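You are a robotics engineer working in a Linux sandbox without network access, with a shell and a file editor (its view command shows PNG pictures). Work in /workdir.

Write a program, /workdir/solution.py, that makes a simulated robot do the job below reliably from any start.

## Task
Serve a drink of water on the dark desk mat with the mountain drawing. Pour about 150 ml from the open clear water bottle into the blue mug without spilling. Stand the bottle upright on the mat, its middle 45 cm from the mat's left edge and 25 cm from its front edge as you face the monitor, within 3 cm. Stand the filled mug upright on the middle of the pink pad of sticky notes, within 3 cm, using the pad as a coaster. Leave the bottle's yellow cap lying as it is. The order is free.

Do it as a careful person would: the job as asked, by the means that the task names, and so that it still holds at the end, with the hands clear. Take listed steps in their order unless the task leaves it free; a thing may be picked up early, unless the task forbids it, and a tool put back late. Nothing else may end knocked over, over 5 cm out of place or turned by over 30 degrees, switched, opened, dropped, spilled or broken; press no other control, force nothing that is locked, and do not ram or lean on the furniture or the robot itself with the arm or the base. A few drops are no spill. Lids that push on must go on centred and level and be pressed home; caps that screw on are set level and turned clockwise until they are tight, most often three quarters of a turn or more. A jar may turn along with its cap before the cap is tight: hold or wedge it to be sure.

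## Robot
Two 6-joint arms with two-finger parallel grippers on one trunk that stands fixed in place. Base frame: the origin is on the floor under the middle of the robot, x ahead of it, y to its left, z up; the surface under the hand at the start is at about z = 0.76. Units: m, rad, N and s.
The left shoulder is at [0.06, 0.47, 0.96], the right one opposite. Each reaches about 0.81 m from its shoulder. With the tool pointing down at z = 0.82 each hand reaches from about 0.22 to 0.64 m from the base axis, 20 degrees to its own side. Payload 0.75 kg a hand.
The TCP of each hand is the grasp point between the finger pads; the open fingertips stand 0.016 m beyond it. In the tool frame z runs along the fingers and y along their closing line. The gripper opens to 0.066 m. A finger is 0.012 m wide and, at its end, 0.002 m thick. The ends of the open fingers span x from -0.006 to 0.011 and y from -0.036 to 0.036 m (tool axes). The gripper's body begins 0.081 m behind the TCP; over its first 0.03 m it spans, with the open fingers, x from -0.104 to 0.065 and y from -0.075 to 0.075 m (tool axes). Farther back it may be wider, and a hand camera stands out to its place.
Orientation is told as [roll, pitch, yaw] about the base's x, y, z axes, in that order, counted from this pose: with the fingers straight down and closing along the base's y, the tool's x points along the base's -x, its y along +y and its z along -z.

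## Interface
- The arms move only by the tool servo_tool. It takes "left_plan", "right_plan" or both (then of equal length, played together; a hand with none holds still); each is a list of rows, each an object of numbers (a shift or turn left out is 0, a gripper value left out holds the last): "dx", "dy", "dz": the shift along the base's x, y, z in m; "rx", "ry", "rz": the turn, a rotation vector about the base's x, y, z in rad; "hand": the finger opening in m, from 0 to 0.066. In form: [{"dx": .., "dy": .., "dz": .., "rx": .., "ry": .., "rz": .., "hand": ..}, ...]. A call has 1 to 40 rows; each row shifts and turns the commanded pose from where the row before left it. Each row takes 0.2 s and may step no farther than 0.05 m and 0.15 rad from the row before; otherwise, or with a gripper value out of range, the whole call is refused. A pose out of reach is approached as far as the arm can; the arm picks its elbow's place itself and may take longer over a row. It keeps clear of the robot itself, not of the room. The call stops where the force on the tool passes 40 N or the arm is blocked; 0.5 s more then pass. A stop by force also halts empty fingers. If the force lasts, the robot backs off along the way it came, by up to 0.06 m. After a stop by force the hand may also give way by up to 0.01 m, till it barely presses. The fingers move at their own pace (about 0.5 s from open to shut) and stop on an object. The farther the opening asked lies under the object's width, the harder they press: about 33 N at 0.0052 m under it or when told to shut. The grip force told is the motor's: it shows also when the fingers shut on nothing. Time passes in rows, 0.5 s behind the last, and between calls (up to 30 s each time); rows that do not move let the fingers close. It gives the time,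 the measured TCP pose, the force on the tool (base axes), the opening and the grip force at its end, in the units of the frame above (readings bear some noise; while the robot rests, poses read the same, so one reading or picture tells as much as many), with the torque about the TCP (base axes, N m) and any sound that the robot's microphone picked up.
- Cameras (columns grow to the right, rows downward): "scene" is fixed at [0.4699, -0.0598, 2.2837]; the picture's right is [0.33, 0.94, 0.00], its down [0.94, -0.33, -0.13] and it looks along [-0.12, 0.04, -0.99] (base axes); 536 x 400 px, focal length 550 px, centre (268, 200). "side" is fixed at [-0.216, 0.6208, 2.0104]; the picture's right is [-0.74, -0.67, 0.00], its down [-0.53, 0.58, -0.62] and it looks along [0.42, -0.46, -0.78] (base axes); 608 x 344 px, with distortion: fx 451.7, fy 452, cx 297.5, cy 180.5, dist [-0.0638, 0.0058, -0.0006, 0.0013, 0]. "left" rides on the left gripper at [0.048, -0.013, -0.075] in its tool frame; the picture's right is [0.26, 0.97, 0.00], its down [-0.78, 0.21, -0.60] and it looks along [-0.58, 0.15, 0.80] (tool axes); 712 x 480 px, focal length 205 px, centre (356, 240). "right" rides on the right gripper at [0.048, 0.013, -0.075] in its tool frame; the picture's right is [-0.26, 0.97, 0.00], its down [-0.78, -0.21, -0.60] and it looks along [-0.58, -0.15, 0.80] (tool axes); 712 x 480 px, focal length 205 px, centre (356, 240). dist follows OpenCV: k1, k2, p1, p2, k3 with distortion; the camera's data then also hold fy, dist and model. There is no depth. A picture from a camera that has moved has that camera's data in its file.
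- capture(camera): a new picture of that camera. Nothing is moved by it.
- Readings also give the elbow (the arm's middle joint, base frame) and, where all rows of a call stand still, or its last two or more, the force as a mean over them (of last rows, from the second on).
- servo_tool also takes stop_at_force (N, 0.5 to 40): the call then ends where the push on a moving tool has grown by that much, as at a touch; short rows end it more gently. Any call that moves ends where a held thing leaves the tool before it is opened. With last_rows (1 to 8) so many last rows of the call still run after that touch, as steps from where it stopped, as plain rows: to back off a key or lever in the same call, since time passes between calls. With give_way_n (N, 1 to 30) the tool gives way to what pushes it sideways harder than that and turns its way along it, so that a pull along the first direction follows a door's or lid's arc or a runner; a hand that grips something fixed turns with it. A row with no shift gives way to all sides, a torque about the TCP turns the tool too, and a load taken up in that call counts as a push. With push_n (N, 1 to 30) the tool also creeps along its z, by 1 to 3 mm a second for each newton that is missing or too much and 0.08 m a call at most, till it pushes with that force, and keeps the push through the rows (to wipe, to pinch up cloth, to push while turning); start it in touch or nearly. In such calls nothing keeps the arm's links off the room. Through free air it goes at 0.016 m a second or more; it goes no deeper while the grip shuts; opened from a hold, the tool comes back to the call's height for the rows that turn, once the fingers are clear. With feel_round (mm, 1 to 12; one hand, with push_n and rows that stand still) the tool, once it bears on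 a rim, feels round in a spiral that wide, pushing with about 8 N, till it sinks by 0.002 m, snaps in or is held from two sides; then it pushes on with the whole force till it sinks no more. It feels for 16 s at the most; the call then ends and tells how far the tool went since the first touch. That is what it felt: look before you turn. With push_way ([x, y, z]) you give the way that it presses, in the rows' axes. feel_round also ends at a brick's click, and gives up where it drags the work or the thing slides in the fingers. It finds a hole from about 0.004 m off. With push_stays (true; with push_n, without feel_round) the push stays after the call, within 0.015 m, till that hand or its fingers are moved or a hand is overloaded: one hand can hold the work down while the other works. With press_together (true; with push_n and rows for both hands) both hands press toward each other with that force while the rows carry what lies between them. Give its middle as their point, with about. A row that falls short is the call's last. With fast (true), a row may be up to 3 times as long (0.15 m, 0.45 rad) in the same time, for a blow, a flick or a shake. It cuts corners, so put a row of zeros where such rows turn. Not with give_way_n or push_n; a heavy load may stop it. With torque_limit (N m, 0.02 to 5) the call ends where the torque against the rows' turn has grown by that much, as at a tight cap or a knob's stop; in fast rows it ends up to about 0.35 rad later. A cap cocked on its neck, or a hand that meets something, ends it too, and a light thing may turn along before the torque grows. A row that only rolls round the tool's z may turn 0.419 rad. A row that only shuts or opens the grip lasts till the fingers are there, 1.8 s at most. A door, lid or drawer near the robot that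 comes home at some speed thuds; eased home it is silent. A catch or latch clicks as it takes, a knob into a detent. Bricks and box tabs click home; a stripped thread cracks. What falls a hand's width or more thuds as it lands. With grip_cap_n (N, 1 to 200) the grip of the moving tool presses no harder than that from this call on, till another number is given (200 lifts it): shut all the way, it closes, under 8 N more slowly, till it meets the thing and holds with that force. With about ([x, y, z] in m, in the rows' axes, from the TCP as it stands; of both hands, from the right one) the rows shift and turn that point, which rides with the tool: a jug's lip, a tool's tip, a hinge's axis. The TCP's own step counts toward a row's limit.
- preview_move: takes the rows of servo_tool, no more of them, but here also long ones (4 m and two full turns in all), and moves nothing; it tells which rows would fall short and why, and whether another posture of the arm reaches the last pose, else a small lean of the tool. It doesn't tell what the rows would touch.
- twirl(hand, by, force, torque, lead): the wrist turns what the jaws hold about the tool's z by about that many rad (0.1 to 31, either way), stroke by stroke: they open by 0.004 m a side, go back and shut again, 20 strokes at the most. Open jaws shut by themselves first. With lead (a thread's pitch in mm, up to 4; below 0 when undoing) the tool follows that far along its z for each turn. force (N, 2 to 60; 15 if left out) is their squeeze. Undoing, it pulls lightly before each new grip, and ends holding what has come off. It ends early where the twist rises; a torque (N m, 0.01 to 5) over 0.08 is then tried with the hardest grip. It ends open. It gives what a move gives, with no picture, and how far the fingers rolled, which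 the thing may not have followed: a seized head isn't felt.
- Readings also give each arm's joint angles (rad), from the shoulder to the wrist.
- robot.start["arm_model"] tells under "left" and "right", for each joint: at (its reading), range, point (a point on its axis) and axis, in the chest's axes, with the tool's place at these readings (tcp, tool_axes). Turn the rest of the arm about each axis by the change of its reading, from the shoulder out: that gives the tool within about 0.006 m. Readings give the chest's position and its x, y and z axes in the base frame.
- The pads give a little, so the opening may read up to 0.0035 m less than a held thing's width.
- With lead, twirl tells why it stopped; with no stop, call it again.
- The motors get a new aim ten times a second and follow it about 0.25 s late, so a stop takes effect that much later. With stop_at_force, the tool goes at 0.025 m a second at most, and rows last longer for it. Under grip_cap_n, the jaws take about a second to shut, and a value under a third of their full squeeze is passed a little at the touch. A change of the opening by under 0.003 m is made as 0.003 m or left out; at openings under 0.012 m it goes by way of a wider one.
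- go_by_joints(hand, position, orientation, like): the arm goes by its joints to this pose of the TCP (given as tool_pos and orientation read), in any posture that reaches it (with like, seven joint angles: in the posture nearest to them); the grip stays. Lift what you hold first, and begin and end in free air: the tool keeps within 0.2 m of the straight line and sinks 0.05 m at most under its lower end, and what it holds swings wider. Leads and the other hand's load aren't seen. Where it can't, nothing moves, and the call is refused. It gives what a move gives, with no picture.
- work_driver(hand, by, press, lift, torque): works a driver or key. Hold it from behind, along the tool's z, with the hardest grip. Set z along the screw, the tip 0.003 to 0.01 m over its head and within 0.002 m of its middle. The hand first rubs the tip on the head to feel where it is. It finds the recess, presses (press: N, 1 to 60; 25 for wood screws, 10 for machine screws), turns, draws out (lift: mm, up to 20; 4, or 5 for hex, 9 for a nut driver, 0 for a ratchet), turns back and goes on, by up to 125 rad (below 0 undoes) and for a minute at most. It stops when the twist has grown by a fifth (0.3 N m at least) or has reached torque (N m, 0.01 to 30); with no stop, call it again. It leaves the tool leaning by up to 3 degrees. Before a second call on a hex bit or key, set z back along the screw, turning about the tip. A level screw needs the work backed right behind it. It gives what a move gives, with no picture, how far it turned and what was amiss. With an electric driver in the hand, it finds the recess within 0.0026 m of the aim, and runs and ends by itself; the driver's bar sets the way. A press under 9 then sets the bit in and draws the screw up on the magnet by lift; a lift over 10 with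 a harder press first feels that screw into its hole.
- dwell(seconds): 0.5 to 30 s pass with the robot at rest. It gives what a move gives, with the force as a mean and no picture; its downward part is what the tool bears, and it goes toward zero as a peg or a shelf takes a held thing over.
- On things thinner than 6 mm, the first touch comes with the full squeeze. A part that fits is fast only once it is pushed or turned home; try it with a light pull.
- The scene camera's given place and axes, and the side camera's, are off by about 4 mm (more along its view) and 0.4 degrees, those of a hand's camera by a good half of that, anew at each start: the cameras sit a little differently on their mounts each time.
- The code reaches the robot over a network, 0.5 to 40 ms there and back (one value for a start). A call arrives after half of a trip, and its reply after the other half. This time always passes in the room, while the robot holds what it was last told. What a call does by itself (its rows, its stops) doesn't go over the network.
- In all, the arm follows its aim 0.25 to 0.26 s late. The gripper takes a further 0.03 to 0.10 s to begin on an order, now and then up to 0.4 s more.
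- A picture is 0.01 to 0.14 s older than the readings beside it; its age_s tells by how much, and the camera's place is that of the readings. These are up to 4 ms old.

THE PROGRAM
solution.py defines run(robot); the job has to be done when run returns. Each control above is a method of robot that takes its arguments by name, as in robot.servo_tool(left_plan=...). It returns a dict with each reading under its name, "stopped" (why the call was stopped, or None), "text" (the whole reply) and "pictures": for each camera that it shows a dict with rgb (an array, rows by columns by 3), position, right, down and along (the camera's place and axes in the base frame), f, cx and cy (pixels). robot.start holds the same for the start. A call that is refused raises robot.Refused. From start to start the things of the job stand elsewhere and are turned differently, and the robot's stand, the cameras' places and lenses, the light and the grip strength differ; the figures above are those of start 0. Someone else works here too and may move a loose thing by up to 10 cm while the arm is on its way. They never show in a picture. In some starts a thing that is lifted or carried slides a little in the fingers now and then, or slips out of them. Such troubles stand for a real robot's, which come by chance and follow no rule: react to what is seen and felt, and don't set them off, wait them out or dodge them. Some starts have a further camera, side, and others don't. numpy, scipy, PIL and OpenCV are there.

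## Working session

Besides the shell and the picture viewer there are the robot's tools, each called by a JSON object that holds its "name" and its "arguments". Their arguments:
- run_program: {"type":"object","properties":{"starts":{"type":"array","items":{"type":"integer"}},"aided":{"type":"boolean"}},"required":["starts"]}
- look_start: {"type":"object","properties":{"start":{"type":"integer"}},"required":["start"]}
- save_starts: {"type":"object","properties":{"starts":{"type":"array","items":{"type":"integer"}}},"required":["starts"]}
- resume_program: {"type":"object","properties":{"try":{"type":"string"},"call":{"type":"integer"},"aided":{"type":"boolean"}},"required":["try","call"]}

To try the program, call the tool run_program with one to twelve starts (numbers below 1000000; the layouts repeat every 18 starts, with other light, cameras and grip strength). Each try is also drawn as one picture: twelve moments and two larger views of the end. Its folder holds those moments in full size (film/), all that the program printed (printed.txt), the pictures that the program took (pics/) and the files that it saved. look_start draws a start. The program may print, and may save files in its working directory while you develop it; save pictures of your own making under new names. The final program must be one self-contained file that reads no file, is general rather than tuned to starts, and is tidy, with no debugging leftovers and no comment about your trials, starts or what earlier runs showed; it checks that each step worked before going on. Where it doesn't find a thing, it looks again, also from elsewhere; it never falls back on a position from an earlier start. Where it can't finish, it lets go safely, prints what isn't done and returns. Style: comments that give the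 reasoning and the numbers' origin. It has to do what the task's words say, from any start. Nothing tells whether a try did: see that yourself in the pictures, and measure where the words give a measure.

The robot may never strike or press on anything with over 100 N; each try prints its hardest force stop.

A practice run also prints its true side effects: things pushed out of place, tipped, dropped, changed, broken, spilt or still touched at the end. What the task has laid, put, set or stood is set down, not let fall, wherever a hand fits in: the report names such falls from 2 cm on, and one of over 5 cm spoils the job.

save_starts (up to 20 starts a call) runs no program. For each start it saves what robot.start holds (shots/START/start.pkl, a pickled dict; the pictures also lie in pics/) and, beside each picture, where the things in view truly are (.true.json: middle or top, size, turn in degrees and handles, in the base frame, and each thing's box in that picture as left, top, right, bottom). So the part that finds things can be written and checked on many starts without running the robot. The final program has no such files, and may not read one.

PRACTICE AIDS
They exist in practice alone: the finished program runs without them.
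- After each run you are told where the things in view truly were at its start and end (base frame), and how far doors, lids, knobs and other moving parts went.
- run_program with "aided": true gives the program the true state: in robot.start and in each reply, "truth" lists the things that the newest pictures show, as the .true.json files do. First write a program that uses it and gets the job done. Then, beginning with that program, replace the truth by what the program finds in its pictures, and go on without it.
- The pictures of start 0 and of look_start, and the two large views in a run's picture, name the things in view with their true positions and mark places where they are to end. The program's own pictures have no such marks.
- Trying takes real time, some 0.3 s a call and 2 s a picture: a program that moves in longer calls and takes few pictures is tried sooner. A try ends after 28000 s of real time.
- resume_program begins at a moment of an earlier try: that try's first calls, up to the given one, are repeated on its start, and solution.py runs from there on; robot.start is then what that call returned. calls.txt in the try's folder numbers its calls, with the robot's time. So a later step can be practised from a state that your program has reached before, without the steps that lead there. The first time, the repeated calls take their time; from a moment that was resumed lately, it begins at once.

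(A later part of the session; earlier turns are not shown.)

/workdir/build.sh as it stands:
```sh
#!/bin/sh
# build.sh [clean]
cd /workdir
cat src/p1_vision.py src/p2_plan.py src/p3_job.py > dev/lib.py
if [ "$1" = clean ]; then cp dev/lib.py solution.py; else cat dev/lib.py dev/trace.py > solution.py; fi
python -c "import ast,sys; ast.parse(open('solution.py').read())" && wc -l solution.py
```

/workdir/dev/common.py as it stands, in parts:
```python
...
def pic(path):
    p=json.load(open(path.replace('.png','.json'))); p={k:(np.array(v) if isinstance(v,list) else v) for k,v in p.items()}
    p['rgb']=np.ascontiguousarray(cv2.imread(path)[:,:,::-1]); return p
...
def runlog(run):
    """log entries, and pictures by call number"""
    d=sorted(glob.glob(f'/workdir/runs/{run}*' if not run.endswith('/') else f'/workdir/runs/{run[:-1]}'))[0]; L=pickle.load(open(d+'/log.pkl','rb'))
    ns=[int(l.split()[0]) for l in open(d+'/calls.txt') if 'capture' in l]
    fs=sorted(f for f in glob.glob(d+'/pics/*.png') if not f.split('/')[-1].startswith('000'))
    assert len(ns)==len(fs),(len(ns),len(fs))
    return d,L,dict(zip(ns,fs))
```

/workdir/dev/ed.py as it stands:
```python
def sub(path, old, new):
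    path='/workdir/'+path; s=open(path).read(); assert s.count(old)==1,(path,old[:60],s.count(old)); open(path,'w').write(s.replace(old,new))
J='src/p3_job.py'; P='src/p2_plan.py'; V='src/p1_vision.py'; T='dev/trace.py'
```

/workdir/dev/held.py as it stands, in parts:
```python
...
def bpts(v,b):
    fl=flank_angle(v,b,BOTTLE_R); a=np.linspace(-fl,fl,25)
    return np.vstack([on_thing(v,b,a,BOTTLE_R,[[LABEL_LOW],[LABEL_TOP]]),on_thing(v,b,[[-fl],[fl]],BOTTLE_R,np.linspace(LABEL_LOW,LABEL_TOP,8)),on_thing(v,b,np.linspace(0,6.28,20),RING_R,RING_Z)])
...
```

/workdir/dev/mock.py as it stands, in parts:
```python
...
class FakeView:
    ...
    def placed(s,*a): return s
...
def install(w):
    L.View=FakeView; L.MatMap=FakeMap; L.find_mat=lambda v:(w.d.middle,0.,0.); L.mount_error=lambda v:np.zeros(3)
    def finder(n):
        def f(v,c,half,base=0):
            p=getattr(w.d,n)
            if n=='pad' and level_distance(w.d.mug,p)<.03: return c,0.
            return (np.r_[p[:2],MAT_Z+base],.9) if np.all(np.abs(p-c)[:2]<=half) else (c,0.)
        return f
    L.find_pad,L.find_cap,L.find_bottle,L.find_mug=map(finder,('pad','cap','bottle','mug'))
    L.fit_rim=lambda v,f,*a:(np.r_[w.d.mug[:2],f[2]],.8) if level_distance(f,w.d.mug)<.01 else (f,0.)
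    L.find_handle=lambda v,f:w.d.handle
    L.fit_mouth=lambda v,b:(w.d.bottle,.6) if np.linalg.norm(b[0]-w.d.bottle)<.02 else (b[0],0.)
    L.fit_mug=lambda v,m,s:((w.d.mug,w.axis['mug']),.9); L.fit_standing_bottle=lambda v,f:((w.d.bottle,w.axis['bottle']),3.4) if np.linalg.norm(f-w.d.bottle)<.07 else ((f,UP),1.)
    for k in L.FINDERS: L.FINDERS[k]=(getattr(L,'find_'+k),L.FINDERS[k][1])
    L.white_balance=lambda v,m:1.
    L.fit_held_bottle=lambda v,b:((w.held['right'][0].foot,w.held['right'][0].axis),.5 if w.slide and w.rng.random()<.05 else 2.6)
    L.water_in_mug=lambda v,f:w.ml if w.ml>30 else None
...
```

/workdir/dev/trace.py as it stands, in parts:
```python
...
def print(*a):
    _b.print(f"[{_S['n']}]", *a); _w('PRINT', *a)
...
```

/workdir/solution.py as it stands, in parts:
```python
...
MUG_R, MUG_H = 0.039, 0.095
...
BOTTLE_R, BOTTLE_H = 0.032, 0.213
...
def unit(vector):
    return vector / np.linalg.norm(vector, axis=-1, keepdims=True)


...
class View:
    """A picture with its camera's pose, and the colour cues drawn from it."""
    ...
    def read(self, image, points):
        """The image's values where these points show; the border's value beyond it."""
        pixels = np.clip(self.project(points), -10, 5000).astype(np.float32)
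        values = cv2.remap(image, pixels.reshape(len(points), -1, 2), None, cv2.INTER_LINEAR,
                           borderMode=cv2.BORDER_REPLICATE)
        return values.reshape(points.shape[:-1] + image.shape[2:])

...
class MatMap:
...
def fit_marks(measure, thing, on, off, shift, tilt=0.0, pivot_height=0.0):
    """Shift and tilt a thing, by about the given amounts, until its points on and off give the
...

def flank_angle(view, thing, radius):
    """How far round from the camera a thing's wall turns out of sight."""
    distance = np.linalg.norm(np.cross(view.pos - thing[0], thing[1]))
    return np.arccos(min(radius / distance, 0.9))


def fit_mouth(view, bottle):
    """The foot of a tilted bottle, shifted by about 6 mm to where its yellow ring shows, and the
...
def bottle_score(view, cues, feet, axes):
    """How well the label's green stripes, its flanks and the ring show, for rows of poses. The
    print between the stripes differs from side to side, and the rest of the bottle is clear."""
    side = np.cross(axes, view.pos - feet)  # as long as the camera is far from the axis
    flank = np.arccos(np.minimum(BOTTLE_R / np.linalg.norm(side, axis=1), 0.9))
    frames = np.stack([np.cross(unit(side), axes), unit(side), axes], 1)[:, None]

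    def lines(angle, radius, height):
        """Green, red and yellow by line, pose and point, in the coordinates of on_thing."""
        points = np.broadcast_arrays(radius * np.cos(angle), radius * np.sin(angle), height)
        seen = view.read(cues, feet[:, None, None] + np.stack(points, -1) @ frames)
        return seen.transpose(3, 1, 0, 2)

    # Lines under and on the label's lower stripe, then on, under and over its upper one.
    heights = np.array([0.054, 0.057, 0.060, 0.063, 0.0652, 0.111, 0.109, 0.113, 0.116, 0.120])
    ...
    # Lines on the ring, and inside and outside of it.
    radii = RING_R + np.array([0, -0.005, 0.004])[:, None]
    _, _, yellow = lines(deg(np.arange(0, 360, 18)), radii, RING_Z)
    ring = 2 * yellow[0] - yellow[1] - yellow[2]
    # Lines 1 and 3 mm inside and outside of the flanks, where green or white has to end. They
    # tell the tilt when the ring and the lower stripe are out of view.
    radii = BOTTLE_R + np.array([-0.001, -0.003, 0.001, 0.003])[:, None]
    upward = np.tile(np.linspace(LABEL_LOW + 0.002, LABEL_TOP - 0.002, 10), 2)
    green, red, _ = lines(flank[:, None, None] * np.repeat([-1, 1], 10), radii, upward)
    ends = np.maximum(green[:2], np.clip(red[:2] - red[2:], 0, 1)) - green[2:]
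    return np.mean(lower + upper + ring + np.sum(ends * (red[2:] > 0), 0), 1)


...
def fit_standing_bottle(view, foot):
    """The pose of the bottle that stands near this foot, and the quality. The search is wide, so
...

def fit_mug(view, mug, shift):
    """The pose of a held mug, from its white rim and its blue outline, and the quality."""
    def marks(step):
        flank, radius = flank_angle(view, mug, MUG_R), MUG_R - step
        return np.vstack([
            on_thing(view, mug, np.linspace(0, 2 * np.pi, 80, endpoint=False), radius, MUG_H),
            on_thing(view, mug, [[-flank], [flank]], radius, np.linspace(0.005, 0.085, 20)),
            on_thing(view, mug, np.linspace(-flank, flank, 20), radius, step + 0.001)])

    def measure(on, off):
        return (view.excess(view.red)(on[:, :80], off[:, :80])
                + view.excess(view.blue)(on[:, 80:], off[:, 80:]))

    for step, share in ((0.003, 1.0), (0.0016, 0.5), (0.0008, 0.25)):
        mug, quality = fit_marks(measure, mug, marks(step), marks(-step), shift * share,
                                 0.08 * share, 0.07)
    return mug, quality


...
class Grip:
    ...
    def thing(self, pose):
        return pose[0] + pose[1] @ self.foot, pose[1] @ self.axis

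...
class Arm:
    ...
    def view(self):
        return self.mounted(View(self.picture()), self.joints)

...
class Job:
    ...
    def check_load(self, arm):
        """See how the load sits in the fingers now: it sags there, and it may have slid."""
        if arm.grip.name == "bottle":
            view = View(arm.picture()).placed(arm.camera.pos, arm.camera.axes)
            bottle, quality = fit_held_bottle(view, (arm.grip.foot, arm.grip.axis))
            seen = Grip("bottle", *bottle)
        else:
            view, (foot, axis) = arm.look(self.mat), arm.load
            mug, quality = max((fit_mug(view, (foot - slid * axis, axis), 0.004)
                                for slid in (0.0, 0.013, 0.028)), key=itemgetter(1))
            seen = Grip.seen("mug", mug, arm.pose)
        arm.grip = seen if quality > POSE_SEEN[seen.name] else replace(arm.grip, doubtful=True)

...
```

```bash
cd /workdir; python - <<'EOF'
import sys,re; sys.path.insert(0,'dev')
from ed import *
sub(V,'''def flank_angle(view, thing, radius):
    """How far round from the camera a thing's wall turns out of sight."""
    distance = np.linalg.norm(np.cross(view.pos - thing[0], thing[1]))
    return np.arccos(min(radius / distance, 0.9))
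''','''def flank_angle(view, foot, axis, radius):
    """How far round from the camera a thing's wall turns out of sight."""
    distance = np.linalg.norm(np.cross(view.pos - foot, axis), axis=-1)
    return np.arccos(np.minimum(radius / distance, 0.9))
''')
sub(V,'''    side = np.cross(axes, view.pos - feet)  # as long as the camera is far from the axis
    flank = np.arccos(np.minimum(BOTTLE_R / np.linalg.norm(side, axis=1), 0.9))
    frames = np.stack([np.cross(unit(side), axes), unit(side), axes], 1)[:, None]
''','''    side = unit(np.cross(axes, view.pos - feet))
    frames = np.stack([np.cross(side, axes), side, axes], 1)[:, None]
''')
sub(V,'''    green, red, _ = lines(flank[:, None, None] * np.repeat([-1, 1], 10), radii, upward)
''','''    flanks = flank_angle(view, feet, axes, BOTTLE_R)[:, None, None] * np.repeat([-1, 1], 10)
    green, red, _ = lines(flanks, radii, upward)
''')
sub(V,'flank_angle(view, mug, MUG_R)','flank_angle(view, *mug, MUG_R)')
sub(V,'def fit_mug(view, mug, shift):','def fit_mug(view, mug):')
sub(V,'''    for step, share in ((0.003, 1.0), (0.0016, 0.5), (0.0008, 0.25)):
        mug, quality = fit_marks(measure, mug, marks(step), marks(-step), shift * share,
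''','''    for step, share in ((0.003, 1.0), (0.0016, 0.5), (0.0008, 0.25)):  # from coarse to fine
        mug, quality = fit_marks(measure, mug, marks(step), marks(-step), 0.004 * share,
''')
sub(J,'fit_mug(view, (foot - slid * axis, axis), 0.004)','fit_mug(view, (foot - slid * axis, axis))')
s=open('dev/mock.py').read().replace("L.fit_mug=lambda v,m,s:","L.fit_mug=lambda v,m:"); open('dev/mock.py','w').write(s)
s=open('dev/held.py').read().replace("flank_angle(v,b,BOTTLE_R)","flank_angle(v,*b,BOTTLE_R)"); open('dev/held.py','w').write(s)
EOF
./build.sh clean; awk 'length>100' solution.py; cd dev; python - <<'EOF'
from x1 import *
_,L,P=runlog('023_start1070/')
for kind in ('fit_bottle','fit_mug','fit_mouth'):
    e=[e for e in L if e['kind']==kind][0]; v=View(pic(P[e['n']])).placed(e['pos'],e['axes'])
    r={'fit_bottle':lambda:fit_standing_bottle(v,e['start'][0]),'fit_mug':lambda:fit_mug(v,e['start']),'fit_mouth':lambda:fit_mouth(v,e['start'])}[kind]()
    a=r[0][0] if kind!='fit_mouth' else r[0]
    print(kind,(a-e['fit'][0])*1000,r[1],e.get('q'))
EOF
python mock.py slide 3 0 8 16 | cut -c1-200; cp -r ../src /tmp/src_v16; cp ../solution.py /tmp/final_v2.py
```

```text
1862 solution.py
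fit_bottle [0. 0. 0.] 3.144248738269213 3.144248738269213
fit_mug [0. 0. 0.] 0.8842809134826317 0.8842809134826317
fit_mouth [0. 0. 0.] 0.5301656705542361 None
       ## slid mug 17 | Setback: the mug has slid in the fingers. |    ## slid mug 7 |    ## slid bottle 8 |    ## slid bottle 30 | The mug holds 151 ml. | Setback: the bottle has slid in the fingers.
0 OK  lm lm rb rb ml 151 fill 407 t 210 calls 127 pics 116 gap (0.011, 'right@124') jm 0.17 off 0/3/16 bend 1.54 cpu 2
       ## slid bottle 13 | Setback: the bottle has slid in the fingers. |    ## slid bottle 5 | The mug holds 154 ml. |    ## slid mug 9 | Done: the drink is served. | 
8 OK  lm rb rb rm ml 154 fill 411 t 239 calls 138 pics 133 gap (0.011, 'right@158') jm 0.27 off 8/5/13 bend 1.67 cpu 2
    The mug holds 151 ml. | Done: the drink is served. | 
16 OK  rb rm ml 151 fill 479 t 147 calls 84 pics 88 gap (0.007, 'right@64') jm 0.25 off 2/5/13 bend 1.61 cpu 3
```

{"name": "run_program", "arguments": {"starts": [3006,3007,3008,3009,3010,3011,3012,3013,3014,3015,3016,3017]}}

```text
start 3006: the program ran to its end; ended at 175 s after 176 calls; force stops 0; side effects: none; picture: runs/024_start3006/film.png
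truly, at the start (base frame, m): water bottle middle [0.477, -0.094, 0.87], turned -170.0 degrees; mug middle [0.422, 0.262, 0.811], turned 90.0 degrees; desk mat top [0.37, -0.04, 0.763], turned -90.0 degrees; sticky notes middle [0.276, 0.046, 0.768], turned -82.0 degrees; amplifier volume knob middle [0.591, 0.232, 0.902], turned to 0.0 degrees (shut 0.0, open 270.0); desk mat middle [0.41, -0.055, 0.762], turned -90.0 degrees; amplifier valve middle [0.67, 0.196, 0.966], turned -90.0 degrees; valve amplifier middle [0.677, 0.258, 0.906], turned -90.0 degrees; lid middle [0.35, -0.28, 0.77], turned -90.0 degrees; headphone level knob middle [0.584, -0.266, 0.942], turned to 0.0 degrees (shut 0.0, open 270.0); remote control middle [0.628, 0.144, 0.826], turned -90.0 degrees; wooden lid middle [0.64, 0.375, 0.837], turned -90.0 degrees; portable drive middle [0.682, 0.128, 0.895], turned -90.0 degrees; organiser tray middle [0.647, 0.144, 0.825], turned -90.0 degrees; wooden card box middle [0.64, 0.375, 0.824], turned -90.0 degrees; monitor screen middle [0.689, 0.03, 1.184], turned to -0.0 degrees (shut 0.0, open 14.0)
truly, at the end (base frame, m): water bottle middle [0.462, -0.055, 0.87], turned -164.0 degrees; mug middle [0.273, 0.052, 0.821], turned 94.0 degrees; desk mat top [0.37, -0.04, 0.763], turned -90.0 degrees; sticky notes middle [0.276, 0.046, 0.768], turned -82.0 degrees; mini computer middle [0.686, -0.447, 0.961], turned -91.0 degrees; drive dock middle [0.686, -0.448, 0.894], turned -91.0 degrees; headphones middle [0.766, -0.608, 0.992], turned 4.0 degrees; headphone level knob middle [0.584, -0.266, 0.942], turned to 0.0 degrees (shut 0.0, open 270.0); wireless charger middle [0.569, -0.362, 0.77], turned -89.0 degrees; watch puck middle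 [0.545, -0.326, 0.793], turned to 0.0 degrees (shut 0.0, open 88.0); speaker middle [0.728, -0.831, 1.058], turned -117.0 degrees; lid middle [0.35, -0.28, 0.77], turned -90.0 degrees
truly, parts that move: amplifier volume knob turns from 0 (shut) to 270 (open) degrees: 0 at the start, 0 to 0 on the way, 0 at the end; headphone level knob turns from 0 (shut) to 270 (open) degrees: 0 at the start, 0 to 0 on the way, 0 at the end; monitor screen turns from 0 (shut) to 14 (open) degrees: -0 at the start, -0 to -0 on the way, -0 at the end; computer power button slides from 0 (shut) to 2 (open) mm: -0 at the start, -0 to -0 on the way, -0 at the end; laptop lid turns from 0 (shut) to 125 (open) degrees: 0 at the start, 0 to 0 on the way, 0 at the end; amplifier gain switch turns from 0 (shut) to 34 (open) degrees: -0 at the start, -0 to -0 on the way, -0 at the end; amplifier power switch turns from 0 (shut) to 34 (open) degrees: -0 at the start, -0 to -0 on the way, -0 at the end; screen standby button slides from 0 (shut) to 2 (open) mm: -0 at the start, -0 to -0 on the way, -0 at the end
The mug holds 151 ml.
Done: the drink is served.

start 3007: the program ran to its end; ended at 173 s after 173 calls; force stops 0; side effects: none; picture: runs/024_start3007/film.png
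truly, at the start (base frame, m): water bottle middle [0.471, -0.089, 0.87], turned 41.0 degrees; mug middle [0.416, 0.06, 0.811], turned 90.0 degrees; desk mat top [0.37, -0.04, 0.763], turned -90.0 degrees; sticky notes middle [0.27, 0.002, 0.768], turned 152.0 degrees; headphone level knob middle [0.584, -0.266, 0.942], turned to 0.0 degrees (shut 0.0, open 270.0); lid middle [0.35, -0.28, 0.77], turned -90.0 degrees; desk mat middle [0.411, -0.054, 0.762], turned -90.0 degrees; headphone amplifier middle [0.67, -0.236, 0.94], turned -90.0 degrees; watch puck middle [0.545, -0.326, 0.793], turned to 0.0 degrees (shut 0.0, open 88.0); remote control middle [0.628, -0.104, 0.826], turned -90.0 degrees; audio converter middle [0.671, -0.233, 0.897], turned -90.0 degrees; amplifier volume knob middle [0.591, 0.232, 0.902], turned to 0.0 degrees (shut 0.0, open 270.0); organiser tray middle [0.646, -0.096, 0.825], turned -90.0 degrees; monitor screen middle [0.689, 0.03, 1.184], turned to -0.0 degrees (shut 0.0, open 14.0); wireless charger middle [0.569, -0.362, 0.77], turned -89.0 degrees; amplifier valve middle [0.67, 0.196, 0.966], turned -90.0 degrees
truly, at the end (base frame, m): water bottle middle [0.46, -0.049, 0.87], turned 44.0 degrees; mug middle [0.267, 0.019, 0.821], turned 77.0 degrees; desk mat top [0.37, -0.04, 0.763], turned -90.0 degrees; sticky notes middle [0.27, 0.002, 0.768], turned 152.0 degrees; mini computer middle [0.686, -0.447, 0.961], turned -91.0 degrees; drive dock middle [0.686, -0.448, 0.894], turned -91.0 degrees; headphones middle [0.766, -0.608, 0.992], turned 4.0 degrees; headphone level knob middle [0.584, -0.266, 0.942], turned to 0.0 degrees (shut 0.0, open 270.0); wireless charger middle [0.569, -0.362, 0.77], turned -89.0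 degrees; watch puck middle [0.545, -0.326, 0.793], turned to 0.0 degrees (shut 0.0, open 88.0); speaker middle [0.728, -0.831, 1.058], turned -117.0 degrees; lid middle [0.35, -0.28, 0.77], turned -90.0 degrees; headphone charging cradle middle [0.766, -0.608, 0.884], turned -90.0 degrees
truly, parts that move: headphone level knob turns from 0 (shut) to 270 (open) degrees: 0 at the start, 0 to 0 on the way, 0 at the end; watch puck turns from 0 (shut) to 88 (open) degrees: 0 at the start, 0 to 0 on the way, 0 at the end; amplifier volume knob turns from 0 (shut) to 270 (open) degrees: 0 at the start, 0 to 0 on the way, 0 at the end; monitor screen turns from 0 (shut) to 14 (open) degrees: -0 at the start, -0 to -0 on the way, -0 at the end; computer power button slides from 0 (shut) to 2 (open) mm: -0 at the start, -0 to -0 on the way, -0 at the end; amplifier gain switch turns from 0 (shut) to 34 (open) degrees: -0 at the start, -0 to -0 on the way, -0 at the end; screen standby button slides from 0 (shut) to 2 (open) mm: -0 at the start, -0 to -0 on the way, -0 at the end; mute button slides from 0 (shut) to 2 (open) mm: -0 at the start, -0 to -0 on the way, -0 at the end
The mug holds 151 ml.
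Done: the drink is served.

start 3008: the program ran to its end; ended at 166 s after 171 calls; force stops 0; side effects: none; picture: runs/024_start3008/film.png
truly, at the start (base frame, m): water bottle middle [0.472, -0.081, 0.87], turned 12.0 degrees; mug middle [0.469, 0.087, 0.811], turned 90.0 degrees; desk mat top [0.42, 0.01, 0.763], turned -90.0 degrees; sticky notes middle [0.357, 0.04, 0.768], turned -163.0 degrees; desk mat middle [0.46, -0.005, 0.762], turned -90.0 degrees; amplifier volume knob middle [0.641, 0.282, 0.902], turned to 0.0 degrees (shut 0.0, open 270.0); amplifier valve middle [0.72, 0.246, 0.966], turned -90.0 degrees; remote control middle [0.678, 0.194, 0.826], turned -90.0 degrees; speaker middle [0.778, -0.781, 1.058], turned -117.0 degrees
truly, at the end (base frame, m): water bottle middle [0.515, -0.011, 0.87], turned 33.0 degrees; mug middle [0.356, 0.053, 0.821], turned 83.0 degrees; desk mat top [0.42, 0.01, 0.763], turned -90.0 degrees; sticky notes middle [0.357, 0.04, 0.768], turned -163.0 degrees; mini computer middle [0.736, -0.397, 0.961], turned -91.0 degrees; speaker middle [0.778, -0.781, 1.058], turned -117.0 degrees
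truly, parts that move: amplifier volume knob turns from 0 (shut) to 270 (open) degrees: 0 at the start, 0 to 0 on the way, 0 at the end; headphone level knob turns from 0 (shut) to 270 (open) degrees: 0 at the start, 0 to 0 on the way, 0 at the end; headphone amplifier power switch turns from 0 (shut) to 34 (open) degrees: -0 at the start, -0 to -0 on the way, -0 at the end; headphone gain switch turns from 0 (shut) to 34 (open) degrees: -0 at the start, -0 to -0 on the way, -0 at the end; mute button slides from 0 (shut) to 2 (open) mm: -0 at the start, -0 to -0 on the way, -0 at the end; watch puck turns from 0 (shut) to 88 (open) degrees: 0 at the start, 0 to 0 on the way, 0 at the end; computer power button slides from 0 (shut) to 2 (open) mm: -0 at the start, -0 to -0 on the way, -0 at the end; previous track key slides from 0 (shut) to 3 (open) mm: -0 at the start, -0 to -0 on the way, -0 at the end
The mug holds 151 ml.
Done: the drink is served.

start 3009: the program ran to its end; ended at 218 s after 202 calls; force stops 0; side effects: none; picture: runs/024_start3009/film.png
truly, at the start (base frame, m): water bottle middle [0.449, -0.285, 0.87], turned -43.0 degrees; mug middle [0.422, 0.116, 0.811], turned 90.0 degrees; desk mat top [0.37, -0.14, 0.763], turned -90.0 degrees; sticky notes middle [0.309, -0.098, 0.768], turned 43.0 degrees; amplifier volume knob middle [0.591, 0.132, 0.902], turned to 0.0 degrees (shut 0.0, open 270.0); headphone amplifier power switch middle [0.585, -0.317, 0.94], turned to -0.0 degrees (shut 0.0, open 34.0); headphone gain switch middle [0.585, -0.337, 0.94], turned to -0.0 degrees (shut 0.0, open 34.0); desk mat middle [0.411, -0.154, 0.762], turned -90.0 degrees; headphone level knob middle [0.584, -0.366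, 0.942], turned to 0.0 degrees (shut 0.0, open 270.0); amplifier valve middle [0.67, 0.096, 0.966], turned -90.0 degrees; lid middle [0.35, -0.38, 0.77], turned -90.0 degrees; remote control middle [0.628, 0.044, 0.826], turned -90.0 degrees; input button middle [0.592, -0.366, 0.898], slid to -0.0 (shut 0.0, open 0.002); monitor screen middle [0.689, -0.07, 1.184], turned to -0.0 degrees (shut 0.0, open 14.0); portable drive middle [0.682, 0.028, 0.895], turned -90.0 degrees; organiser tray middle [0.646, 0.044, 0.825], turned -90.0 degrees
truly, at the end (base frame, m): water bottle middle [0.468, -0.16, 0.87], turned 10.0 degrees; mug middle [0.308, -0.09, 0.821], turned 88.0 degrees; desk mat top [0.37, -0.14, 0.763], turned -90.0 degrees; sticky notes middle [0.309, -0.099, 0.768], turned 43.0 degrees; mini computer middle [0.686, -0.547, 0.961], turned -91.0 degrees; headphone level knob middle [0.584, -0.366, 0.942], turned to 0.0 degrees (shut 0.0, open 270.0); drive dock middle [0.686, -0.548, 0.894], turned -91.0 degrees; lid middle [0.35, -0.38, 0.77], turned -90.0 degrees; watch puck middle [0.545, -0.426, 0.793], turned to 0.0 degrees (shut 0.0, open 88.0); wireless charger middle [0.569, -0.462, 0.77], turned -89.0 degrees; monitor power button middle [0.691, -0.395, 1.046], slid to -0.0 (shut 0.0, open 0.002); media keypad middle [0.636, -0.599, 0.768], turned -89.0 degrees; headphones middle [0.766, -0.708, 0.992], turned 4.0 degrees; headphone amplifier middle [0.67, -0.336, 0.94], turned -90.0 degrees; audio converter middle [0.671, -0.333, 0.897], turned -90.0 degrees; headphone charging cradle middle [0.766, -0.708, 0.884], turned -90.0 degrees
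truly, parts that move: amplifier volume knob turns from 0 (shut) to 270 (open) degrees: 0 at the start, 0 to 0 on the way, 0 at the end; headphone amplifier power switch turns from 0 (shut) to 34 (open) degrees: -0 at the start, -0 to -0 on the way, -0 at the end; headphone gain switch turns from 0 (shut) to 34 (open) degrees: -0 at the start, -0 to -0 on the way, -0 at the end; headphone level knob turns from 0 (shut) to 270 (open) degrees: 0 at the start, 0 to 0 on the way, 0 at the end; input button slides from 0 (shut) to 2 (open) mm: -0 at the start, -0 to -0 on the way, -0 at the end; monitor screen turns from 0 (shut) to 14 (open) degrees: -0 at the start, -0 to -0 on the way, -0 at the end; watch puck turns from 0 (shut) to 88 (open) degrees: 0 at the start, 0 to 0 on the way, 0 at the end; computer power button slides from 0 (shut) to 2 (open) mm: -0 at the start, -0 to -0 on the way, -0 at the end
Setback: the mug is not in the left hand.
Setback: the mug is not where it was.
The mug now stands at [0.465 0.053].
The mug holds 151 ml.
Done: the drink is served.

start 3010: the program ran to its end; ended at 260 s after 253 calls; force stops 0; side effects: none; picture: runs/024_start3010/film.png
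truly, at the start (base frame, m): water bottle middle [0.331, -0.184, 0.87], turned 122.0 degrees; mug middle [0.396, 0.203, 0.811], turned 90.0 degrees; desk mat top [0.37, -0.04, 0.763], turned -90.0 degrees; sticky notes middle [0.347, -0.081, 0.768], turned -83.0 degrees; desk mat middle [0.411, -0.054, 0.762], turned -90.0 degrees; lid middle [0.35, -0.28, 0.77], turned -90.0 degrees; amplifier volume knob middle [0.591, 0.232, 0.902], turned to 0.0 degrees (shut 0.0, open 270.0); headphone level knob middle [0.584, -0.266, 0.942], turned to 0.0 degrees (shut 0.0, open 270.0); amplifier valve middle [0.67, 0.196, 0.966], turned -90.0 degrees; remote control middle [0.628, 0.144, 0.826], turned -90.0 degrees; monitor screen middle [0.689, 0.03, 1.184], turned to -0.0 degrees (shut 0.0, open 14.0); portable drive middle [0.682, 0.129, 0.895], turned -90.0 degrees; headphone amplifier middle [0.67, -0.236, 0.94], turned -90.0 degrees
truly, at the end (base frame, m): water bottle middle [0.458, -0.056, 0.87], turned 104.0 degrees; mug middle [0.35, -0.065, 0.821], turned 99.0 degrees; desk mat top [0.37, -0.04, 0.763], turned -90.0 degrees; sticky notes middle [0.348, -0.081, 0.768], turned -83.0 degrees; lid middle [0.35, -0.28, 0.77], turned -90.0 degrees
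truly, parts that move: amplifier volume knob turns from 0 (shut) to 270 (open) degrees: 0 at the start, 0 to 0 on the way, 0 at the end; headphone level knob turns from 0 (shut) to 270 (open) degrees: 0 at the start, 0 to 0 on the way, 0 at the end; monitor screen turns from 0 (shut) to 14 (open) degrees: -0 at the start, -0 to -0 on the way, -0 at the end; computer power button slides from 0 (shut) to 2 (open) mm: -0 at the start, -0 to -0 on the way, -0 at the end; laptop lid turns from 0 (shut) to 125 (open) degrees: 0 at the start, 0 to 0 on the way, 0 at the end; amplifier gain switch turns from 0 (shut) to 34 (open) degrees: -0 at the start, -0 to -0 on the way, -0 at the end; screen standby button slides from 0 (shut) to 2 (open) mm: -0 at the start, -0 to -0 on the way, -0 at the end; input button slides from 0 (shut) to 2 (open) mm: -0 at the start, -0 to -0 on the way, -0 at the end
The mug holds 152 ml.
Done: the drink is served.

start 3011: the program ran to its end; ended at 181 s after 177 calls; force stops 0; side effects: none; picture: runs/024_start3011/film.png
truly, at the start (base frame, m): water bottle middle [0.447, -0.249, 0.87], turned 123.0 degrees; mug middle [0.433, 0.039, 0.811], turned 90.0 degrees; desk mat top [0.37, -0.14, 0.763], turned -90.0 degrees; sticky notes middle [0.271, -0.089, 0.768], turned 48.0 degrees; desk mat middle [0.411, -0.154, 0.762], turned -90.0 degrees; headphone level knob middle [0.584, -0.366, 0.942], turned to 0.0 degrees (shut 0.0, open 270.0); lid middle [0.35, -0.38, 0.77], turned -90.0 degrees; amplifier volume knob middle [0.591, 0.132, 0.902], turned to 0.0 degrees (shut 0.0, open 270.0); remote control middle [0.628, -0.204, 0.826], turned -90.0 degrees; amplifier valve middle [0.67, 0.096, 0.966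], turned -90.0 degrees; monitor screen middle [0.689, -0.07, 1.184], turned to -0.0 degrees (shut 0.0, open 14.0); headphone amplifier middle [0.67, -0.336, 0.94], turned -90.0 degrees; organiser tray middle [0.646, -0.196, 0.825], turned -90.0 degrees; audio converter middle [0.671, -0.333, 0.897], turned -90.0 degrees; remote control middle [0.628, 0.044, 0.826], turned -90.0 degrees; game controller middle [0.695, -0.092, 0.918], turned -84.0 degrees
truly, at the end (base frame, m): water bottle middle [0.459, -0.158, 0.87], turned 151.0 degrees; mug middle [0.27, -0.073, 0.821], turned 86.0 degrees; desk mat top [0.37, -0.14, 0.763], turned -90.0 degrees; sticky notes middle [0.271, -0.089, 0.768], turned 48.0 degrees; mini computer middle [0.686, -0.547, 0.961], turned -91.0 degrees; headphone level knob middle [0.584, -0.366, 0.942], turned to 0.0 degrees (shut 0.0, open 270.0); drive dock middle [0.686, -0.548, 0.894], turned -91.0 degrees; watch puck middle [0.545, -0.426, 0.793], turned to 0.0 degrees (shut 0.0, open 88.0); lid middle [0.35, -0.38, 0.77], turned -90.0 degrees; wireless charger middle [0.569, -0.462, 0.77], turned -89.0 degrees; monitor power button middle [0.691, -0.395, 1.046], slid to -0.0 (shut 0.0, open 0.002); headphones middle [0.766, -0.708, 0.992], turned 4.0 degrees; headphone amplifier middle [0.67, -0.336, 0.94], turned -90.0 degrees; audio converter middle [0.671, -0.333, 0.897], turned -90.0 degrees; headphone charging cradle middle [0.766, -0.708, 0.884], turned -90.0 degrees
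truly, parts that move: headphone level knob turns from 0 (shut) to 270 (open) degrees: 0 at the start, 0 to 0 on the way, 0 at the end; amplifier volume knob turns from 0 (shut) to 270 (open) degrees: 0 at the start, 0 to 0 on the way, 0 at the end; monitor screen turns from 0 (shut) to 14 (open) degrees: -0 at the start, -0 to -0 on the way, -0 at the end; watch puck turns from 0 (shut) to 88 (open) degrees: 0 at the start, 0 to 0 on the way, 0 at the end; computer power button slides from 0 (shut) to 2 (open) mm: -0 at the start, -0 to -0 on the way, -0 at the end; input button slides from 0 (shut) to 2 (open) mm: -0 at the start, -0 to -0 on the way, -0 at the end; amplifier power switch turns from 0 (shut) to 34 (open) degrees: -0 at the start, -0 to -0 on the way, -0 at the end; amplifier gain switch turns from 0 (shut) to 34 (open) degrees: -0 at the start, -0 to -0 on the way, -0 at the end
The mug holds 154 ml.
Done: the drink is served.

start 3012: the program ran to its end; ended at 182 s after 183 calls; force stops 0; side effects: none; picture: runs/024_start3012/film.png
truly, at the start (base frame, m): water bottle middle [0.477, -0.164, 0.87], turned 119.0 degrees; mug middle [0.405, 0.204, 0.811], turned 90.0 degrees; desk mat top [0.37, -0.04, 0.763], turned -90.0 degrees; sticky notes middle [0.255, -0.085, 0.768], turned -20.0 degrees; desk mat middle [0.411, -0.054, 0.762], turned -90.0 degrees; lid middle [0.35, -0.28, 0.77], turned -90.0 degrees; headphone level knob middle [0.584, -0.266, 0.942], turned to 0.0 degrees (shut 0.0, open 270.0); amplifier volume knob middle [0.591, 0.232, 0.902], turned to 0.0 degrees (shut 0.0, open 270.0); remote control middle [0.628, -0.104, 0.826], turned -90.0 degrees; headphone amplifier middle [0.67, -0.236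, 0.94], turned -90.0 degrees; amplifier valve middle [0.67, 0.196, 0.966], turned -90.0 degrees; monitor screen middle [0.689, 0.03, 1.184], turned to -0.0 degrees (shut 0.0, open 14.0); organiser tray middle [0.646, -0.096, 0.825], turned -90.0 degrees; watch puck middle [0.545, -0.326, 0.793], turned to 0.0 degrees (shut 0.0, open 88.0); audio converter middle [0.671, -0.233, 0.897], turned -90.0 degrees
truly, at the end (base frame, m): water bottle middle [0.462, -0.062, 0.87], turned 150.0 degrees; mug middle [0.254, -0.073, 0.821], turned 89.0 degrees; desk mat top [0.37, -0.04, 0.763], turned -90.0 degrees; sticky notes middle [0.255, -0.085, 0.768], turned -21.0 degrees; mini computer middle [0.686, -0.447, 0.961], turned -91.0 degrees; drive dock middle [0.686, -0.448, 0.894], turned -91.0 degrees; media keypad middle [0.636, -0.499, 0.768], turned -89.0 degrees; headphones middle [0.766, -0.608, 0.992], turned 4.0 degrees; speaker middle [0.728, -0.831, 1.058], turned -117.0 degrees; headphone level knob middle [0.584, -0.266, 0.942], turned to 0.0 degrees (shut 0.0, open 270.0); wireless charger middle [0.569, -0.362, 0.77], turned -89.0 degrees; watch puck middle [0.545, -0.326, 0.793], turned to 0.0 degrees (shut 0.0, open 88.0); headphone charging cradle middle [0.766, -0.608, 0.884], turned -90.0 degrees; lid middle [0.35, -0.28, 0.77], turned -90.0 degrees
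truly, parts that move: headphone level knob turns from 0 (shut) to 270 (open) degrees: 0 at the start, 0 to 0 on the way, 0 at the end; amplifier volume knob turns from 0 (shut) to 270 (open) degrees: 0 at the start, 0 to 0 on the way, 0 at the end; monitor screen turns from 0 (shut) to 14 (open) degrees: -0 at the start, -0 to -0 on the way, -0 at the end; watch puck turns from 0 (shut) to 88 (open) degrees: 0 at the start, 0 to 0 on the way, 0 at the end; computer power button slides from 0 (shut) to 2 (open) mm: -0 at the start, -0 to -0 on the way, -0 at the end; laptop lid turns from 0 (shut) to 125 (open) degrees: 0 at the start, 0 to 0 on the way, 0 at the end; amplifier gain switch turns from 0 (shut) to 34 (open) degrees: -0 at the start, -0 to -0 on the way, -0 at the end; amplifier power switch turns from 0 (shut) to 34 (open) degrees: -0 at the start, -0 to -0 on the way, -0 at the end
The mug holds 151 ml.
Done: the drink is served.

start 3013: the program ran to its end; ended at 184 s after 188 calls; force stops 0; side effects: none; picture: runs/024_start3013/film.png
truly, at the start (base frame, m): water bottle middle [0.513, -0.109, 0.87], turned 20.0 degrees; mug middle [0.331, 0.159, 0.811], turned 90.0 degrees; desk mat top [0.37, 0.06, 0.763], turned -90.0 degrees; sticky notes middle [0.297, -0.006, 0.768], turned -79.0 degrees; speaker middle [0.728, -0.731, 1.058], turned -117.0 degrees; desk mat middle [0.411, 0.045, 0.762], turned -90.0 degrees; speaker stand middle [0.726, -0.727, 0.838], turned -117.0 degrees; monitor screen middle [0.689, 0.13, 1.184], turned to -0.0 degrees (shut 0.0, open 14.0); amplifier volume knob middle [0.591, 0.332, 0.902], turned to 0.0 degrees (shut 0.0, open 270.0)
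truly, at the end (base frame, m): water bottle middle [0.465, 0.038, 0.87], turned 69.0 degrees; mug middle [0.292, 0.007, 0.821], turned 99.0 degrees; desk mat top [0.37, 0.06, 0.763], turned -90.0 degrees; sticky notes middle [0.297, -0.006, 0.768], turned -79.0 degrees; speaker middle [0.728, -0.731, 1.058], turned -117.0 degrees; headphones middle [0.766, -0.508, 0.992], turned 4.0 degrees; mini computer middle [0.686, -0.347, 0.961], turned -91.0 degrees; speaker stand middle [0.726, -0.727, 0.838], turned -117.0 degrees; amplifier volume knob middle [0.591, 0.332, 0.902], turned to 0.0 degrees (shut 0.0, open 270.0); drive dock middle [0.686, -0.348, 0.894], turned -91.0 degrees
truly, parts that move: monitor screen turns from 0 (shut) to 14 (open) degrees: -0 at the start, -0 to -0 on the way, -0 at the end; amplifier volume knob turns from 0 (shut) to 270 (open) degrees: 0 at the start, 0 to 0 on the way, 0 at the end; amplifier gain switch turns from 0 (shut) to 34 (open) degrees: -0 at the start, -0 to -0 on the way, -0 at the end; amplifier power switch turns from 0 (shut) to 34 (open) degrees: -0 at the start, -0 to -0 on the way, -0 at the end; headphone level knob turns from 0 (shut) to 270 (open) degrees: 0 at the start, 0 to 0 on the way, 0 at the end; mute button slides from 0 (shut) to 2 (open) mm: -0 at the start, -0 to -0 on the way, -0 at the end; watch puck turns from 0 (shut) to 88 (open) degrees: 0 at the start, 0 to 0 on the way, 0 at the end; next track key slides from 0 (shut) to 3 (open) mm: -0 at the start, -0 to -0 on the way, -0 at the end
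The mug holds 152 ml.
Done: the drink is served.

start 3014: the program ran to its end; ended at 238 s after 238 calls; force stops 0; side effects: none; picture: runs/024_start3014/film.png
truly, at the start (base frame, m): water bottle middle [0.42, -0.34, 0.87], turned -90.0 degrees; mug middle [0.449, 0.067, 0.811], turned 90.0 degrees; desk mat top [0.37, -0.19, 0.763], turned -90.0 degrees; sticky notes middle [0.369, -0.221, 0.768], turned 52.0 degrees; headphone level knob middle [0.584, -0.416, 0.942], turned to 0.0 degrees (shut 0.0, open 270.0); amplifier volume knob middle [0.591, 0.082, 0.902], turned to 0.0 degrees (shut 0.0, open 270.0); headphone amplifier middle [0.67, -0.386, 0.94], turned -90.0 degrees; lid middle [0.35, -0.43, 0.77], turned -90.0 degrees; desk mat middle [0.411, -0.204, 0.762], turned -90.0 degrees; audio converter middle [0.671, -0.383, 0.897], turned -90.0 degrees; amplifier valve middle [0.67, 0.046, 0.966], turned -90.0 degrees; monitor screen middle [0.689, -0.12, 1.184], turned to -0.0 degrees (shut 0.0, open 14.0); watch puck middle [0.545, -0.476, 0.793], turned to 0.0 degrees (shut 0.0, open 88.0); remote control middle [0.628, -0.254, 0.826], turned -90.0 degrees; remote control middle [0.628, -0.006, 0.826], turned -90.0 degrees; organiser tray middle [0.646, -0.246, 0.825], turned -90.0 degrees
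truly, at the end (base frame, m): water bottle middle [0.47, -0.201, 0.87], turned -12.0 degrees; mug middle [0.372, -0.205, 0.821], turned 95.0 degrees; desk mat top [0.37, -0.19, 0.763], turned -90.0 degrees; sticky notes middle [0.369, -0.221, 0.768], turned 52.0 degrees; lid middle [0.35, -0.43, 0.77], turned -90.0 degrees; computer power button middle [0.589, -0.535, 0.979], slid to -0.0 (shut 0.0, open 0.002); headphone level knob middle [0.584, -0.416, 0.942], turned to 0.0 degrees (shut 0.0, open 270.0); watch puck middle [0.545, -0.476, 0.793], turned to 0.0 degrees (shut 0.0, open 88.0); wireless charger middle [0.569, -0.512, 0.77], turned -89.0 degrees
truly, parts that move: headphone level knob turns from 0 (shut) to 270 (open) degrees: 0 at the start, 0 to 0 on the way, 0 at the end; amplifier volume knob turns from 0 (shut) to 270 (open) degrees: 0 at the start, 0 to 0 on the way, 0 at the end; monitor screen turns from 0 (shut) to 14 (open) degrees: -0 at the start, -0 to -0 on the way, -0 at the end; watch puck turns from 0 (shut) to 88 (open) degrees: 0 at the start, 0 to 0 on the way, 0 at the end; monitor turntable turns from 0 (shut) to 6 (open) degrees: 0 at the start, 0 to 0 on the way, 0 at the end; computer power button slides from 0 (shut) to 2 (open) mm: -0 at the start, -0 to -0 on the way, -0 at the end; amplifier gain switch turns from 0 (shut) to 34 (open) degrees: -0 at the start, -0 to -0 on the way, -0 at the end; screen standby button slides from 0 (shut) to 2 (open) mm: -0 at the start, -0 to -0 on the way, -0 at the end
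The pad now stands at [ 0.37  -0.224].
The cap now stands at [ 0.351 -0.434].
The mug now stands at [0.448 0.044].
The bottle now stands at [ 0.419 -0.346].
The mug holds 152 ml.
Done: the drink is served.

start 3015: the program ran to its end; ended at 213 s after 203 calls; force stops 0; side effects: none; picture: runs/024_start3015/film.png
truly, at the start (base frame, m): water bottle middle [0.409, -0.174, 0.87], turned -158.0 degrees; mug middle [0.495, 0.073, 0.811], turned 90.0 degrees; desk mat top [0.37, -0.09, 0.763], turned -90.0 degrees; sticky notes middle [0.247, -0.191, 0.768], turned 95.0 degrees; desk mat middle [0.41, -0.105, 0.762], turned -90.0 degrees; headphone level knob middle [0.584, -0.316, 0.942], turned to 0.0 degrees (shut 0.0, open 270.0); lid middle [0.35, -0.33, 0.77], turned -90.0 degrees; amplifier volume knob middle [0.591, 0.182, 0.902], turned to 0.0 degrees (shut 0.0, open 270.0); headphone amplifier middle [0.67, -0.287, 0.94], turned -90.0 degrees; remote control middle [0.628, -0.154, 0.826], turned -90.0 degrees; audio converter middle [0.671, -0.283, 0.897], turned -90.0 degrees; amplifier valve middle [0.67, 0.146, 0.966], turned -90.0 degrees; watch puck middle [0.545, -0.376, 0.793], turned to 0.0 degrees (shut 0.0, open 88.0); organiser tray middle [0.646, -0.146, 0.825], turned -90.0 degrees; remote control middle [0.628, 0.094, 0.826], turned -90.0 degrees; monitor screen middle [0.689, -0.02, 1.184], turned to -0.0 degrees (shut 0.0, open 14.0)
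truly, at the end (base frame, m): water bottle middle [0.464, -0.108, 0.87], turned 164.0 degrees; mug middle [0.245, -0.175, 0.821], turned 103.0 degrees; desk mat top [0.37, -0.09, 0.763], turned -90.0 degrees; sticky notes middle [0.247, -0.191, 0.768], turned 95.0 degrees; lid middle [0.35, -0.33, 0.77], turned -90.0 degrees; computer power button middle [0.589, -0.435, 0.979], slid to -0.0 (shut 0.0, open 0.002); headphone level knob middle [0.584, -0.316, 0.942], turned to 0.0 degrees (shut 0.0, open 270.0); watch puck middle [0.545, -0.376, 0.793], turned to 0.0 degrees (shut 0.0, open 88.0); wireless charger middle [0.569, -0.412, 0.77], turned -89.0 degrees
truly, parts that move: headphone level knob turns from 0 (shut) to 270 (open) degrees: 0 at the start, 0 to 0 on the way, 0 at the end; amplifier volume knob turns from 0 (shut) to 270 (open) degrees: 0 at the start, 0 to 0 on the way, 0 at the end; watch puck turns from 0 (shut) to 88 (open) degrees: 0 at the start, 0 to 0 on the way, 0 at the end; monitor screen turns from 0 (shut) to 14 (open) degrees: -0 at the start, -0 to -0 on the way, -0 at the end; computer power button slides from 0 (shut) to 2 (open) mm: -0 at the start, -0 to -0 on the way, -0 at the end; monitor turntable turns from 0 (shut) to 6 (open) degrees: 0 at the start, 0 to 0 on the way, 0 at the end; screen standby button slides from 0 (shut) to 2 (open) mm: -0 at the start, -0 to -0 on the way, -0 at the end; amplifier gain switch turns from 0 (shut) to 34 (open) degrees: -0 at the start, -0 to -0 on the way, -0 at the end
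The mug holds 149 ml.
Done: the drink is served.

start 3016: the program ran to its end; ended at 263 s after 251 calls; force stops 0; side effects: none; picture: runs/024_start3016/film.png
truly, at the start (base frame, m): water bottle middle [0.484, -0.207, 0.87], turned 169.0 degrees; mug middle [0.302, 0.194, 0.811], turned 90.0 degrees; desk mat top [0.37, -0.04, 0.763], turned -90.0 degrees; sticky notes middle [0.362, -0.093, 0.768], turned 34.0 degrees; desk mat middle [0.411, -0.054, 0.762], turned -90.0 degrees; amplifier volume knob middle [0.591, 0.232, 0.902], turned to 0.0 degrees (shut 0.0, open 270.0); speaker middle [0.728, -0.831, 1.058], turned -117.0 degrees; amplifier valve middle [0.67, 0.196, 0.966], turned -90.0 degrees; remote control middle [0.628, 0.144, 0.826], turned -90.0 degrees; monitor screen middle [0.689, 0.03, 1.184], turned to -0.0 degrees (shut 0.0, open 14.0); portable drive middle [0.682, 0.129, 0.895], turned -90.0 degrees; organiser tray middle [0.646, 0.144, 0.825], turned -90.0 degrees
truly, at the end (base frame, m): water bottle middle [0.462, -0.055, 0.87], turned -159.0 degrees; mug middle [0.364, -0.079, 0.821], turned 71.0 degrees; desk mat top [0.37, -0.04, 0.763], turned -90.0 degrees; sticky notes middle [0.362, -0.093, 0.768], turned 35.0 degrees; lid middle [0.35, -0.28, 0.77], turned -90.0 degrees
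truly, parts that move: amplifier volume knob turns from 0 (shut) to 270 (open) degrees: 0 at the start, 0 to 0 on the way, 0 at the end; monitor screen turns from 0 (shut) to 14 (open) degrees: -0 at the start, -0 to -0 on the way, -0 at the end; computer power button slides from 0 (shut) to 2 (open) mm: -0 at the start, -0 to -0 on the way, -0 at the end; amplifier gain switch turns from 0 (shut) to 34 (open) degrees: -0 at the start, -0 to -0 on the way, -0 at the end; amplifier power switch turns from 0 (shut) to 34 (open) degrees: -0 at the start, -0 to -0 on the way, -0 at the end; screen standby button slides from 0 (shut) to 2 (open) mm: -0 at the start, -0 to -0 on the way, -0 at the end; next track key slides from 0 (shut) to 3 (open) mm: -0 at the start, -0 to -0 on the way, -0 at the end; play key slides from 0 (shut) to 3 (open) mm: -0 at the start, -0 to -0 on the way, -0 at the end
The mug holds 147 ml.
Setback: the mug has slid in the fingers.
Done: the drink is served.

start 3017: the program ran to its end; ended at 205 s after 203 calls; force stops 0; side effects: none; picture: runs/024_start3017/film.png
truly, at the start (base frame, m): water bottle middle [0.478, 0.016, 0.87], turned -145.0 degrees; mug middle [0.424, 0.363, 0.811], turned 90.0 degrees; desk mat top [0.37, 0.06, 0.763], turned -90.0 degrees; sticky notes middle [0.286, -0.087, 0.768], turned 74.0 degrees; amplifier volume knob middle [0.591, 0.332, 0.902], turned to 0.0 degrees (shut 0.0, open 270.0); amplifier valve middle [0.67, 0.296, 0.966], turned -90.0 degrees; speaker middle [0.728, -0.731, 1.058], turned -117.0 degrees; valve amplifier middle [0.677, 0.358, 0.906], turned -90.0 degrees; monitor screen middle [0.689, 0.13, 1.184], turned to -0.0 degrees (shut 0.0, open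 14.0); remote control middle [0.628, 0.244, 0.826], turned -90.0 degrees; portable drive middle [0.682, 0.228, 0.895], turned -90.0 degrees; headphones middle [0.766, -0.508, 0.992], turned 4.0 degrees; organiser tray middle [0.646, 0.244, 0.825], turned -90.0 degrees; speaker stand middle [0.726, -0.727, 0.838], turned -117.0 degrees; mini computer middle [0.686, -0.347, 0.961], turned -91.0 degrees; desk mat middle [0.411, 0.046, 0.762], turned -90.0 degrees
truly, at the end (base frame, m): water bottle middle [0.458, 0.043, 0.87], turned -133.0 degrees; mug middle [0.291, -0.075, 0.821], turned 87.0 degrees; desk mat top [0.37, 0.06, 0.763], turned -90.0 degrees; sticky notes middle [0.286, -0.087, 0.768], turned 74.0 degrees; speaker middle [0.728, -0.731, 1.058], turned -117.0 degrees; mini computer middle [0.686, -0.347, 0.961], turned -91.0 degrees; headphones middle [0.766, -0.508, 0.992], turned 4.0 degrees; speaker stand middle [0.726, -0.727, 0.838], turned -117.0 degrees; amplifier volume knob middle [0.591, 0.332, 0.902], turned to 0.0 degrees (shut 0.0, open 270.0); drive dock middle [0.686, -0.348, 0.894], turned -91.0 degrees
truly, parts that move: amplifier volume knob turns from 0 (shut) to 270 (open) degrees: 0 at the start, 0 to 0 on the way, 0 at the end; monitor screen turns from 0 (shut) to 14 (open) degrees: -0 at the start, -0 to -0 on the way, -0 at the end; monitor turntable turns from 0 (shut) to 6 (open) degrees: 0 at the start, 0 to 0 on the way, 0 at the end; amplifier gain switch turns from 0 (shut) to 34 (open) degrees: -0 at the start, -0 to -0 on the way, -0 at the end; amplifier power switch turns from 0 (shut) to 34 (open) degrees: -0 at the start, -0 to -0 on the way, -0 at the end; screen standby button slides from 0 (shut) to 2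 (open) mm: -0 at the start, -0 to -0 on the way, -0 at the end; headphone level knob turns from 0 (shut) to 270 (open) degrees: 0 at the start, 0 to 0 on the way, 0 at the end; watch puck turns from 0 (shut) to 88 (open) degrees: 0 at the start, 0 to 0 on the way, 0 at the end
The mug holds 151 ml.
Done: the drink is served.
```

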